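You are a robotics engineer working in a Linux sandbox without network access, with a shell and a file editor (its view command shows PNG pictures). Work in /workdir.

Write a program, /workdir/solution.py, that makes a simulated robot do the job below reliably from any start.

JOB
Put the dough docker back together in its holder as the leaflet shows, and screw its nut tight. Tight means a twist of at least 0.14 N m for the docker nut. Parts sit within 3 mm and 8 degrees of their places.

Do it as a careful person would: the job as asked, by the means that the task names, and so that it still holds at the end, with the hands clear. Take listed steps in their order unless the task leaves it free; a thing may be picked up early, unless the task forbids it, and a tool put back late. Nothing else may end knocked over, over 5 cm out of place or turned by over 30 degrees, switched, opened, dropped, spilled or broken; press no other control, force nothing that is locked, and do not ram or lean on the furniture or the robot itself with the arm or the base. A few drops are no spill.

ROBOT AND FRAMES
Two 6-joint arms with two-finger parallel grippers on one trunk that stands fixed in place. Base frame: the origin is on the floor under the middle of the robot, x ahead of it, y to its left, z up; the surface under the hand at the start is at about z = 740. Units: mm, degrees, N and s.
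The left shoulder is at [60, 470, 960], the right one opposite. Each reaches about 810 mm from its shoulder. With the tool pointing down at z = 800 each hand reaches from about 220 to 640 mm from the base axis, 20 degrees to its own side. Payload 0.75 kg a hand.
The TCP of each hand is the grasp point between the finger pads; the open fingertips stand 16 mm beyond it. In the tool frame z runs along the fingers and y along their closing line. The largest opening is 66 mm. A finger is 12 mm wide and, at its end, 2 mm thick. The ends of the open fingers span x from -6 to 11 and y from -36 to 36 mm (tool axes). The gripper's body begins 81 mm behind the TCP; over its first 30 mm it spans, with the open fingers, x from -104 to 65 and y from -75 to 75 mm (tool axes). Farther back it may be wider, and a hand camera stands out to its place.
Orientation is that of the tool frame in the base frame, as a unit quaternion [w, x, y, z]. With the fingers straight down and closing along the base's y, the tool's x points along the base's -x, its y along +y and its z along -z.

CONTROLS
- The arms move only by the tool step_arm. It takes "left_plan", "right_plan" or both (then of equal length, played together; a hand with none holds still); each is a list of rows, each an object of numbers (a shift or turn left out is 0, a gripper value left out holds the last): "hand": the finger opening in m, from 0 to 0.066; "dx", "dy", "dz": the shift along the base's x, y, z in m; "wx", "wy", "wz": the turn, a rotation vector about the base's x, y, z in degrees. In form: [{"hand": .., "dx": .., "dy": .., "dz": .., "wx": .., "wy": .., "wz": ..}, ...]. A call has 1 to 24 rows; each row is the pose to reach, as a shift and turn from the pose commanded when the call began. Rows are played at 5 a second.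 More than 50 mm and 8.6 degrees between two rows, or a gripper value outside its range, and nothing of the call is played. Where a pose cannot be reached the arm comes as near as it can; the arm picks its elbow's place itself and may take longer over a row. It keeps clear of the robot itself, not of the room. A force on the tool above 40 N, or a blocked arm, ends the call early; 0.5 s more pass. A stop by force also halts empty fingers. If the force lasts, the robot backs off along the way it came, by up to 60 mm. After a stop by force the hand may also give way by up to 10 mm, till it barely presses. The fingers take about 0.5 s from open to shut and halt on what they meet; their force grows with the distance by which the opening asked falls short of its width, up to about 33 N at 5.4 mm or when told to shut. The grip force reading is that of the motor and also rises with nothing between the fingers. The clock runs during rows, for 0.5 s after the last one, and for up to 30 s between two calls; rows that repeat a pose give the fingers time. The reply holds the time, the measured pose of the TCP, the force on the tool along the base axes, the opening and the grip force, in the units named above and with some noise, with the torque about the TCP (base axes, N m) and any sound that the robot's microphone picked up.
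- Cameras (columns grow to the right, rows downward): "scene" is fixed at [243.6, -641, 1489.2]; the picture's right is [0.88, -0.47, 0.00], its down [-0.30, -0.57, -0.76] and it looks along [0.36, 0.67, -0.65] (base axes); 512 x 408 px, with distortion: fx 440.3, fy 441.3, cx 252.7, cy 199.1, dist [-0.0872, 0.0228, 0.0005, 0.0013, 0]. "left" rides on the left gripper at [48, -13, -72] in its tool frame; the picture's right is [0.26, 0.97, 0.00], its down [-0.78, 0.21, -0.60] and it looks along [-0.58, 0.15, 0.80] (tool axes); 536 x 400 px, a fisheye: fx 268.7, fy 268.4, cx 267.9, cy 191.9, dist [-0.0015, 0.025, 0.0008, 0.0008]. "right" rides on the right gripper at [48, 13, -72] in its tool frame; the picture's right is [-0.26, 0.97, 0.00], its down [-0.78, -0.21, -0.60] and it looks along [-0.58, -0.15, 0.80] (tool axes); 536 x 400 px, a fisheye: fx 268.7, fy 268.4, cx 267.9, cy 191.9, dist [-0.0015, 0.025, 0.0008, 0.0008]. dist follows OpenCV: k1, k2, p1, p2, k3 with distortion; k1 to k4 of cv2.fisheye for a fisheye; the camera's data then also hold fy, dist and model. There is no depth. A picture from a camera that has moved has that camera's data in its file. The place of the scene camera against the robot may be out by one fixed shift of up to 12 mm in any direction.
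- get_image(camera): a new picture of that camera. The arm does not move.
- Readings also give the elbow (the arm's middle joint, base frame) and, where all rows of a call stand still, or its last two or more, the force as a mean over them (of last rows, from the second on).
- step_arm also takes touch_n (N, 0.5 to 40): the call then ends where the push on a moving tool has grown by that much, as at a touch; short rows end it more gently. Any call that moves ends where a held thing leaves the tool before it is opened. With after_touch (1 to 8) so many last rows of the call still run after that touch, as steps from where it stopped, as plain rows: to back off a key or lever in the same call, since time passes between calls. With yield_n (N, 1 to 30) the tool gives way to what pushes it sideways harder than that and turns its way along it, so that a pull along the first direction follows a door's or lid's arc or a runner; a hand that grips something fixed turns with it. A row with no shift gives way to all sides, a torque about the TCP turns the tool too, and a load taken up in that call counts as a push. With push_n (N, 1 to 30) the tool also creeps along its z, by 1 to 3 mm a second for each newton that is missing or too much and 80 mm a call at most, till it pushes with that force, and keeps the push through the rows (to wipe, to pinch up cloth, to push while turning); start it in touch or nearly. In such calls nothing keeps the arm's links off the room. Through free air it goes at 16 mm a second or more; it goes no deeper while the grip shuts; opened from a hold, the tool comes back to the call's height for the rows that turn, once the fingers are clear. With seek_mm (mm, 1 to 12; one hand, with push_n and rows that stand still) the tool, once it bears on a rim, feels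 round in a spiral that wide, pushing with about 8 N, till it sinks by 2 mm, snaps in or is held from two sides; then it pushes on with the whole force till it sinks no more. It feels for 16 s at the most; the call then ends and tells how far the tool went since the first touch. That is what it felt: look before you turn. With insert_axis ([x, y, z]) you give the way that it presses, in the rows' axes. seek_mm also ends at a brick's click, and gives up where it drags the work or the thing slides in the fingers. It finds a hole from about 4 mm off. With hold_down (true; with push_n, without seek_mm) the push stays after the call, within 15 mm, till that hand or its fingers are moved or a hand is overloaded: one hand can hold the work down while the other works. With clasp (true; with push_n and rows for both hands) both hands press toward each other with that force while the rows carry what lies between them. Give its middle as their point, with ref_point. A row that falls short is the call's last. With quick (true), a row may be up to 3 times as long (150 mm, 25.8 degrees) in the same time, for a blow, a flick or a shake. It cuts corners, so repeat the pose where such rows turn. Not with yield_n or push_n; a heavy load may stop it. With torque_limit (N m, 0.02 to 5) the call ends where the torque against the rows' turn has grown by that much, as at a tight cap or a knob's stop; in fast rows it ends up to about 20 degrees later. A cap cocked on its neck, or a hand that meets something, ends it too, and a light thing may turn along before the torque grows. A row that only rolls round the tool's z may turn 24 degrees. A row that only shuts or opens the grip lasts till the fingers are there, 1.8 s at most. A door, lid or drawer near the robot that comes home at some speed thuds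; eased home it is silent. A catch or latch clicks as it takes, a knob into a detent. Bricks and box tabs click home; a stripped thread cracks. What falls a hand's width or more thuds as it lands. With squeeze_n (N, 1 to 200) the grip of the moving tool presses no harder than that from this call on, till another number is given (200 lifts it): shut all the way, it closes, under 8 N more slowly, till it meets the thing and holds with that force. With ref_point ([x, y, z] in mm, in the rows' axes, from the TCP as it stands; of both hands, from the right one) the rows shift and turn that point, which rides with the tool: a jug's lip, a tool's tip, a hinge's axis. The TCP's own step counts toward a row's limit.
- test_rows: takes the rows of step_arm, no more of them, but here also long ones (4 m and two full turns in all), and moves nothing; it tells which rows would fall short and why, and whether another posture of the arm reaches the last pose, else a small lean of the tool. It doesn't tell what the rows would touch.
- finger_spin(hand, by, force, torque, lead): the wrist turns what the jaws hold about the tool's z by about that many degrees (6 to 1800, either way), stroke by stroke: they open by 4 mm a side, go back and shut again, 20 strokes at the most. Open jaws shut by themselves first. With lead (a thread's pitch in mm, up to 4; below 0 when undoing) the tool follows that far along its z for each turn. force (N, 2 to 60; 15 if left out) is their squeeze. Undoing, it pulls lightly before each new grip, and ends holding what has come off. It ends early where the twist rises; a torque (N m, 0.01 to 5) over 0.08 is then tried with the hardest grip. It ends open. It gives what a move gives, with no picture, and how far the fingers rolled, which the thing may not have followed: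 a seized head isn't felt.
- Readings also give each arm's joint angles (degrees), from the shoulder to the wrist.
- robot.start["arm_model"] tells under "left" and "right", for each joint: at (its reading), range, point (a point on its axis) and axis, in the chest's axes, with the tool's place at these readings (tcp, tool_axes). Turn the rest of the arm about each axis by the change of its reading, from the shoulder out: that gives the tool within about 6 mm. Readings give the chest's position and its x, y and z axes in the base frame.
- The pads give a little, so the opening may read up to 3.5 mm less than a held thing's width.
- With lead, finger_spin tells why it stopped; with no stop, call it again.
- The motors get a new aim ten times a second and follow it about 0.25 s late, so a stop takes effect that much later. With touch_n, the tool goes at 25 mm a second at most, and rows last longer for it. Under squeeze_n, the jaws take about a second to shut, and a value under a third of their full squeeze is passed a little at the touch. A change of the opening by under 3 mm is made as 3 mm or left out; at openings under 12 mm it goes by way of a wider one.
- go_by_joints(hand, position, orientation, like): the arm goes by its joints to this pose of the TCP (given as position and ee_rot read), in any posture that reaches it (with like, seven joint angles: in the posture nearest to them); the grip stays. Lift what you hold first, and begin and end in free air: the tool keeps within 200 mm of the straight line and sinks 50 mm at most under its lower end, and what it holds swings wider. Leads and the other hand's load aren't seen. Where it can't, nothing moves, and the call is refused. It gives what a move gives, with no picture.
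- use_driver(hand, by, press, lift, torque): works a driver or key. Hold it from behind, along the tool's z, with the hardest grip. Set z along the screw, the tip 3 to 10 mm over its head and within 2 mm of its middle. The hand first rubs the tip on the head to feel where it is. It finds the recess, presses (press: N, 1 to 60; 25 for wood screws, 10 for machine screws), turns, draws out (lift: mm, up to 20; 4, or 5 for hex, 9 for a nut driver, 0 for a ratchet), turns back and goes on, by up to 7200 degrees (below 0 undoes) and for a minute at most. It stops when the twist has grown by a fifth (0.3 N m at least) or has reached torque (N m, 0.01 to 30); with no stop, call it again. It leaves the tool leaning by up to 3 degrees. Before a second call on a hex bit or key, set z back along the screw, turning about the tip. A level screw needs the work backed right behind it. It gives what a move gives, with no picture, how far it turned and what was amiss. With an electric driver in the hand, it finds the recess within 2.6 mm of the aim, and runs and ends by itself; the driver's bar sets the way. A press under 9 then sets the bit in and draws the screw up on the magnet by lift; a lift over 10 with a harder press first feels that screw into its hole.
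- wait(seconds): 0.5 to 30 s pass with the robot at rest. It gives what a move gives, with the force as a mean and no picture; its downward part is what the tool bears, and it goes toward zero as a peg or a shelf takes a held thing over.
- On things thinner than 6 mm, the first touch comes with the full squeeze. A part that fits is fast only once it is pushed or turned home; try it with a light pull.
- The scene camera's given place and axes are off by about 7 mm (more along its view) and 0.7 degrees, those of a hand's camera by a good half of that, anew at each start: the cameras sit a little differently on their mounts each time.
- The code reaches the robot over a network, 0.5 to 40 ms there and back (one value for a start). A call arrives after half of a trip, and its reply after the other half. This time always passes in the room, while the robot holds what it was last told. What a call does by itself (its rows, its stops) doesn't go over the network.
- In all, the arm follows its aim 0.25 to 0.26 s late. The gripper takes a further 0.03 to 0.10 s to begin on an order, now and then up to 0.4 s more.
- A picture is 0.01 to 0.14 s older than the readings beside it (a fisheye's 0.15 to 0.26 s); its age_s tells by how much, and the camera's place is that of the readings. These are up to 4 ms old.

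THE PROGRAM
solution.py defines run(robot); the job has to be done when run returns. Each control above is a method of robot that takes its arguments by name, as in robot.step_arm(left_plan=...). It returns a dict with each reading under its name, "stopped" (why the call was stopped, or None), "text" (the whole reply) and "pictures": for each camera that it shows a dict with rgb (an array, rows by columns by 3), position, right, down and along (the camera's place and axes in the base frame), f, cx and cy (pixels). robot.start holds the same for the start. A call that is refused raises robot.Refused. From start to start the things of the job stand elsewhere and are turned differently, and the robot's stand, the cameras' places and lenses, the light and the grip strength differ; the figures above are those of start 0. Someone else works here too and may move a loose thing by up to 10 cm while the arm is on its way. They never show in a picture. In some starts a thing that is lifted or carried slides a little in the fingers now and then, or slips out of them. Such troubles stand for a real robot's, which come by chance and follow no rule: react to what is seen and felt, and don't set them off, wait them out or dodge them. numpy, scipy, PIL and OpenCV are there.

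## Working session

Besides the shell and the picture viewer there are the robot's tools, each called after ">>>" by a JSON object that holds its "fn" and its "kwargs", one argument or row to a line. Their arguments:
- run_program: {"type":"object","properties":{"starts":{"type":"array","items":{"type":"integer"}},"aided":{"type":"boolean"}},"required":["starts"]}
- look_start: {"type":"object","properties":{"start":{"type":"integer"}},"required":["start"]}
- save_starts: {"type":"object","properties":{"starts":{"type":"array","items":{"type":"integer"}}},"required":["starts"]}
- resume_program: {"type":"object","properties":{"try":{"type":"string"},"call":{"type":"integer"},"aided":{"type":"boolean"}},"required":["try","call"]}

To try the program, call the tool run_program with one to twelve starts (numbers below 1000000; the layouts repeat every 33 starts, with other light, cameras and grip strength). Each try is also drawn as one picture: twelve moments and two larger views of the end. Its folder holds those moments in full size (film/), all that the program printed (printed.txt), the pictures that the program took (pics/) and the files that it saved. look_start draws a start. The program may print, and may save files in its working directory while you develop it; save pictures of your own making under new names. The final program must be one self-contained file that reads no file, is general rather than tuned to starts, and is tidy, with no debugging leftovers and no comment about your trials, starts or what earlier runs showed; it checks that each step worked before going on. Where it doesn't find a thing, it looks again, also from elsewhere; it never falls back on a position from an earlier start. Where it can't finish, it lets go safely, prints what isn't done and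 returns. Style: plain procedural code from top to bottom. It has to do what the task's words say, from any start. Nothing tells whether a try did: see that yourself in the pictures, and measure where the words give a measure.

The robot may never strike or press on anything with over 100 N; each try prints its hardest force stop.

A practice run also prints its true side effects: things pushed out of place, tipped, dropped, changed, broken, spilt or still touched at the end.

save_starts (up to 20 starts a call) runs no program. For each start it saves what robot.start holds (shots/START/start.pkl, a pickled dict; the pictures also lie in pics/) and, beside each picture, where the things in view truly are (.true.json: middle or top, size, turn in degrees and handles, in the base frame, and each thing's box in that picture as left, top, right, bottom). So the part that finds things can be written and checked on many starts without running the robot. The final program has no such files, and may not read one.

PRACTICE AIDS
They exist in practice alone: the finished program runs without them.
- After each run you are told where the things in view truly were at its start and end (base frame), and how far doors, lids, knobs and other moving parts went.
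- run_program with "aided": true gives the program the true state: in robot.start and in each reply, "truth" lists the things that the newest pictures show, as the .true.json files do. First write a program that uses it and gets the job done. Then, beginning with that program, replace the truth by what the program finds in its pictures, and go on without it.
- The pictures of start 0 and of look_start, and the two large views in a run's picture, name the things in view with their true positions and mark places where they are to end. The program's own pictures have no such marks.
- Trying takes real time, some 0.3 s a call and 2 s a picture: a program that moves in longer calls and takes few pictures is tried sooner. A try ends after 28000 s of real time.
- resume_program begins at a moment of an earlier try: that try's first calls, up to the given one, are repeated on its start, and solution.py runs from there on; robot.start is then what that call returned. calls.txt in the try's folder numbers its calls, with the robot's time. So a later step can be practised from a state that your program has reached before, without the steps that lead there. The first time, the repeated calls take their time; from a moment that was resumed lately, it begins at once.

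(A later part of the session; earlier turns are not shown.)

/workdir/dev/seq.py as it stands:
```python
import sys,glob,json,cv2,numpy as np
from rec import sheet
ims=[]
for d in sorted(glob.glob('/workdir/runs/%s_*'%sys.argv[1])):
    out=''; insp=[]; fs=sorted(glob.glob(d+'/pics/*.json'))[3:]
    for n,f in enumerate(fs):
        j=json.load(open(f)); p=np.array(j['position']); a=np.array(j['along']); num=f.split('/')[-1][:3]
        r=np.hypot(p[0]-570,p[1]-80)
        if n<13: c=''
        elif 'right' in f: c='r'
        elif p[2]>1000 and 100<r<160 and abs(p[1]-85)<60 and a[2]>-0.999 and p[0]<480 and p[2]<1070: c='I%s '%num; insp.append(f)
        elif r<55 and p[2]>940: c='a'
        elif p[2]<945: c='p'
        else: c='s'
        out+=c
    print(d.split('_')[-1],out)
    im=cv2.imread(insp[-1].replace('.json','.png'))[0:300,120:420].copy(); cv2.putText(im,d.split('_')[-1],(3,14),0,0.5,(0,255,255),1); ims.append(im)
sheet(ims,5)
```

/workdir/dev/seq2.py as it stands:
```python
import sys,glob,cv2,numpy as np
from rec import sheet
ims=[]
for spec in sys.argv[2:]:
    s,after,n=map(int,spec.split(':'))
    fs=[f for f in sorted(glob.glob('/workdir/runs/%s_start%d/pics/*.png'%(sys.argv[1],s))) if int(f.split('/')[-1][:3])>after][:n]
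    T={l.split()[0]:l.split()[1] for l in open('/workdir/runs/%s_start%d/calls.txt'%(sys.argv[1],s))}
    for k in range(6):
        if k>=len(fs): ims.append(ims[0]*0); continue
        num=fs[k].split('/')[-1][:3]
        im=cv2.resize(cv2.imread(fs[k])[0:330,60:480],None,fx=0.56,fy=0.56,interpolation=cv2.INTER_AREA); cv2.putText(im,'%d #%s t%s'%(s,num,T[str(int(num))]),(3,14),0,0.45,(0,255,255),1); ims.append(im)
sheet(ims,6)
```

```bash
cd /workdir; md5sum solution.py; python3 dev/seq.py 034; python3 - <<'E'
import cv2,glob,numpy as np
a=cv2.imread('/workdir/pics/a.png')
fs=sorted(glob.glob('/workdir/runs/034_start29/pics/*left.png'))
f=[x for x in fs if 60<int(x.split('/')[-1][:3])<76][-1]; print(f)
a[300:600,600:900]=cv2.imread(f)[0:300,120:420]
e=cv2.imread(sorted(glob.glob('/workdir/runs/034_start29/film/*'))[-1]); a[300:600,900:1500]=cv2.resize(e,(376,300)).tolist() and np.pad(cv2.resize(e,(376,300)),((0,0),(0,224),(0,0)))
cv2.imwrite('/workdir/pics/a.png',a)
E
```

```text
30a6cdc3a55aa9aa2f69bedfc62fc611  solution.py
start26 aappaaI070 ppaaI101 ppaaI128 rrrppaaI183 ppaaI208 rrrppaaI264 ppaaI287 rrrppaaI335 ppaaI359 rrrppaaI414 rrrppaaI464 aaaaaaaaaaaaaa
start27 aappaaI069 ppaaI099 ppaaI126 rrrppppaaI182 ppaaI207 rrrppaaI260 ppaaI285 rrrppaaI336 ppaaI363 rrrrrppaaI421 rrrppaaI474 aaaaaaaaaaaaaa
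start28 aappaaI073 ppaaI103 ppaaI130 ppaaI156 ppaaI178 rrrppaaI228 ppaaI251 rrrppaaI300 ppaaI322 rrrppaasrrrppaaI422 aaaaaaaaaaaaaa
start29 rrrrrssssssssaappaaI102 ppaaI129 ppaaI157 rrrppaaI208 ppaaI231 rrrppaaI278 ppaaI305 rrrppaaI352 ppaaI374 rrrppaaI421 rrrppaaI474 aaaaaaaaaaaaaa
start30 aappaaI071 ppaaI100 ppaaI125 ppaaI154 ppaaI180 rrrppaaI224 ppaaI247 rrrppaaI295 ppaaI321 rrrrrppaaI384 rrrppaaI431 aaaaaaaaaaaaaaa
start31 aappaaI066 ppaaI094 ppaaI119 ppaaI146 ppaaI171 rrrppaaI220 ppaaI244 rrrppaaI291 ppaaI317 rrrppaaI364 rrrppaaI413 aaaaaaaaaaaaaaaa
start32 aappaaI065 ppaaI097 ppaaI124 rrrppaaI177 pppppaaI210 rrrppaaI260 ppaaI285 rrrppaaI337 ppaaI360 rrrpppppaaI416 rrrppaaI469 aaaaaaaaaaaaaa
/workdir/runs/034_start29/pics/070_left.png
```

View /workdir/pics/a.png

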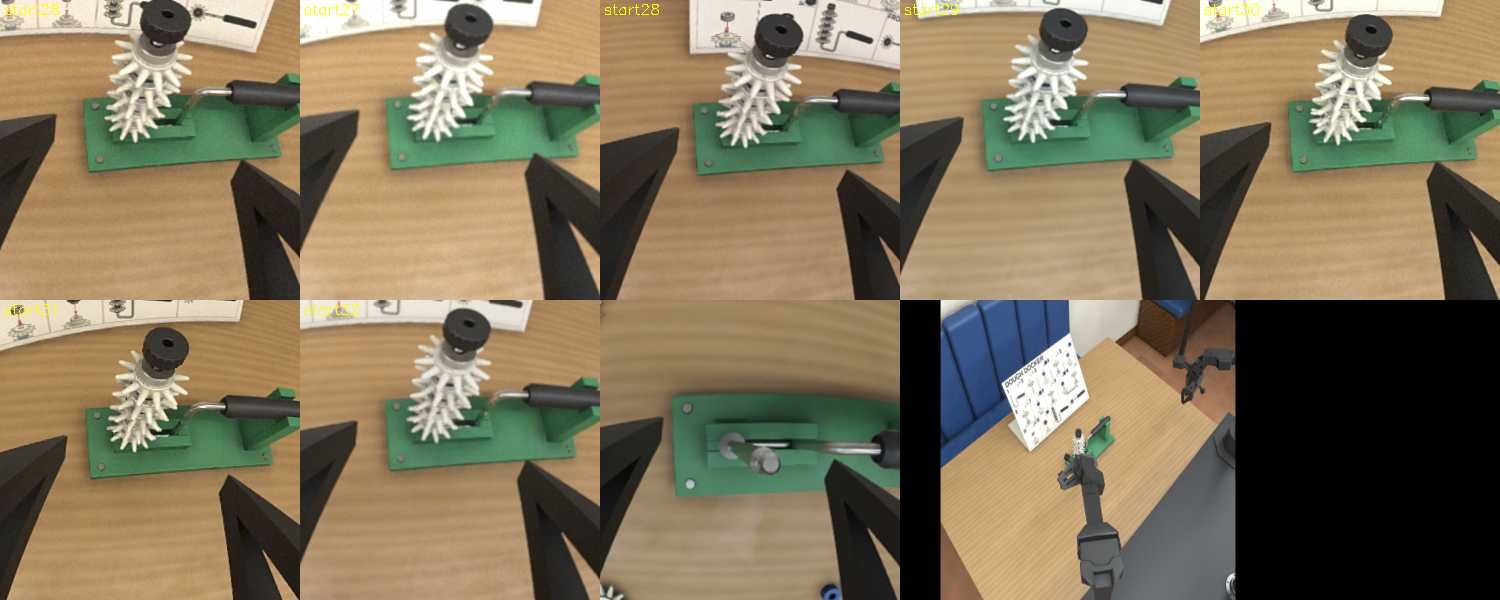

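```bash
cd /workdir; python3 dev/seq2.py 034 27:145:6 27:363:6 30:321:6 32:177:6 32:378:6; sed -n 1,45p solution.py; tail -22 solution.py
```

```text
"""Reassemble the dough docker in its holder and screw its nut tight.

Only the left arm reaches over the axle, and only with a leaning tool. It works with its
camera above the fingertips. The right arm brings over the parts that lie too far for it.
Lengths are in mm, angles in degrees.
"""
import cv2
import numpy as np
from scipy import ndimage
from scipy.optimize import least_squares
from scipy.spatial.transform import Rotation

TABLE = 740.0
UP = np.array([0.0, 0.0, 1.0])
ORDER = ["wheel", "spacer"] * 4 + ["wheel", "collar", "nut"]
WIDTH = {"wheel": 57.0, "spacer": 22.0, "collar": 25.0, "nut": 28.0}
BODY = {"wheel": 15.2, "spacer": 10.8, "collar": 12.5, "nut": 14.0}     # radius without pins
HEIGHT = {"wheel": 14.0, "spacer": 12.0, "collar": 9.0, "nut": 18.0}
BORE = {"wheel": 4.3, "spacer": 4.3, "collar": 4.3, "nut": 3.3}         # radius
GRIP = {"wheel": 8.0, "spacer": 1.5, "collar": 1.2, "nut": 1.5}         # fingertips over its underside
SHADES = {"wheel": (0.42, 0.45), "spacer": (-0.45, 1.3), "collar": (-0.12, 0.4), "nut": (-0.85, 0.42)}   # light, blue
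BOSS = 7.0                  # radius of the brass boss under the nut's head
HALF = 6.0                  # half the height of a spacer or the nut's head; the boss is as high
RESTS = {"spacer": (0, 90), "nut": (0, 44, 90, 180)}                    # tilts at which a part can lie
PLATE = TABLE + 12
FLANGE = TABLE + 42         # top of the flange that the first wheel lies on
AXLE_TIP = TABLE + 179
AXLE_ALONG = 79.0           # from the middle of the holder
HOLDER_BOXES = np.array([   # opposite corners, from the holder's middle on the table
    [(-132, -46, 0), (132, 46, 13)],        # plate
    [(0, -20, 0), (104, 20, 30)],           # socket
    [(-107, -24, 0), (-78, 24, 113)],       # post
    [(-128, -14, 89), (30, 14, 118)],       # handle
    [(19, -5, 0), (30, 5, 108)],            # rod
    [(74, -5, 0), (84, 5, 180)]])           # axle
JOINTS = [0, 1, 3, 4, 5, 6]
PLAY = np.array([0.1, 0.9, 0.3, 0.13, 0.15, 0.06])     # how far friction keeps a joint off its aim
OPEN = 66.0
SQUEEZE = 22.0              # N, to carry a part
TWIST = 0.2                 # N m, well over the 0.14 that count as tight
STROKES = 80                # at most, to screw the nut down
LOW_ELBOW = (300.7, 56.8)   # out and up from the shoulder, with that joint near its limit
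UPPER_ARM, FOREARM, HAND = 306.0, 300.0, 200.0
STEEPEST = 42.0             # lean at which the hand still clears the table
HOVER = 60.0                # height from which a part is looked at and to which it is lifted
            if holding(arm):
                set_down(robot, world, arm)
            park(robot, world, arm)
        except robot.Refused as reason:
            print("The %s hand could not be moved clear: %s" % (arm["side"], reason))


def run(robot):
    world = {"arms": {side: new_arm(robot.start, side) for side in ("left", "right")},
             "holder": None, "parts": [],       # the loose parts, as last seen
             "tip": None, "contrast": 0.0,      # the axle's tip, and how well it has shown at best
             "fitted": 0, "turned": 0}          # parts on the axle, and degrees that the nut has run
    try:
        trouble = assemble(robot, world)
    except robot.Refused as reason:
        trouble = "a move was refused (%s)" % reason
    clear_hands(robot, world)
    if trouble:
        steps = ["fit " + kind for kind in ORDER[world["fitted"]:]] + ["tighten nut"]
        print("Stopped because %s. Not done: %s." % (trouble, ", ".join(steps)))
    else:
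        print("The docker is assembled and its nut is tight.")
```

View /workdir/pics/a.png

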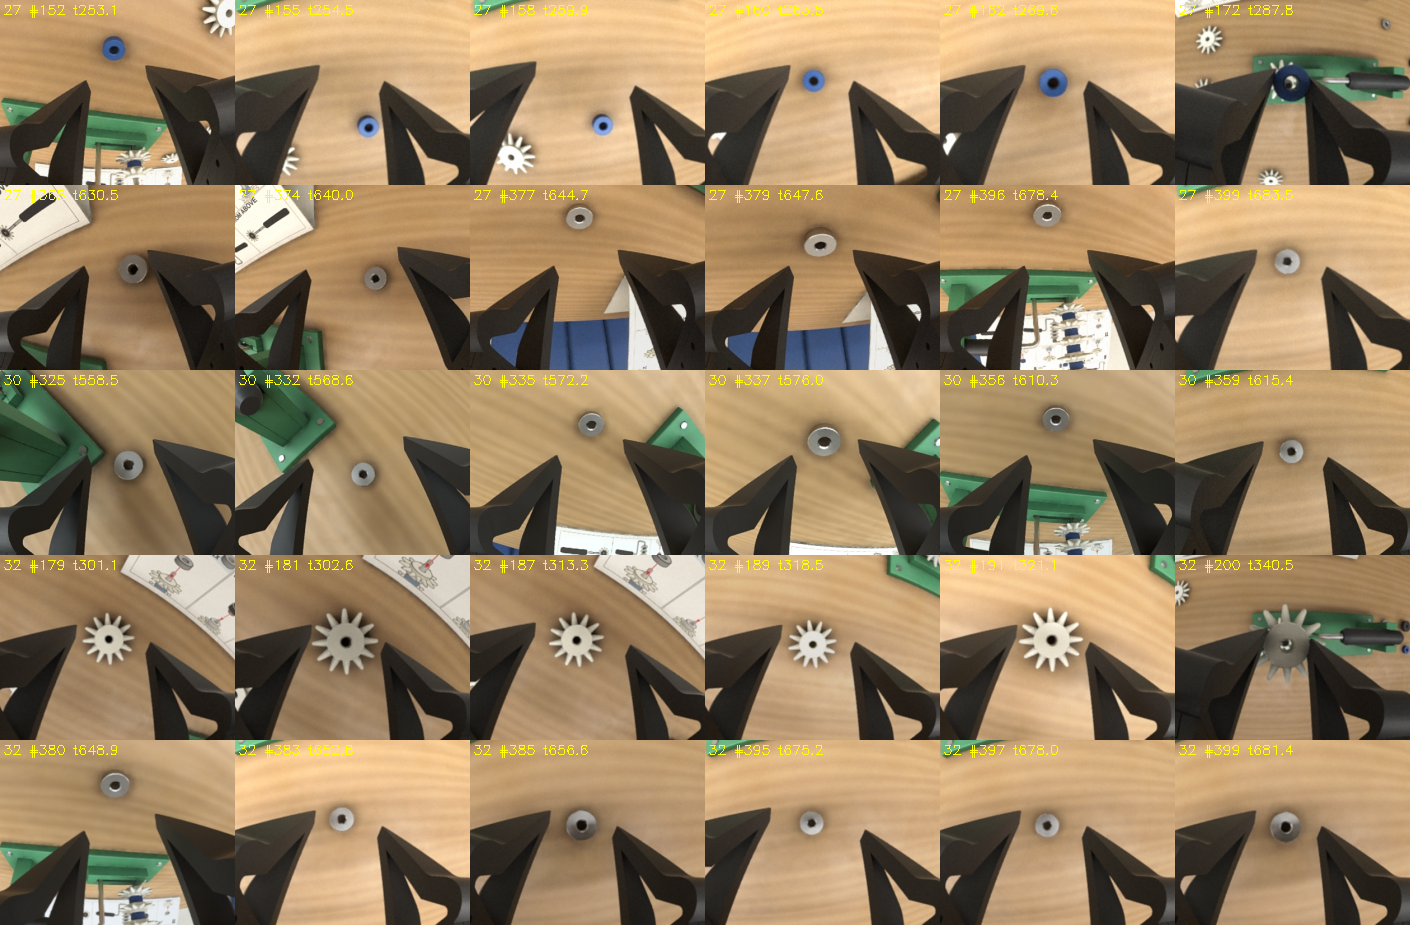

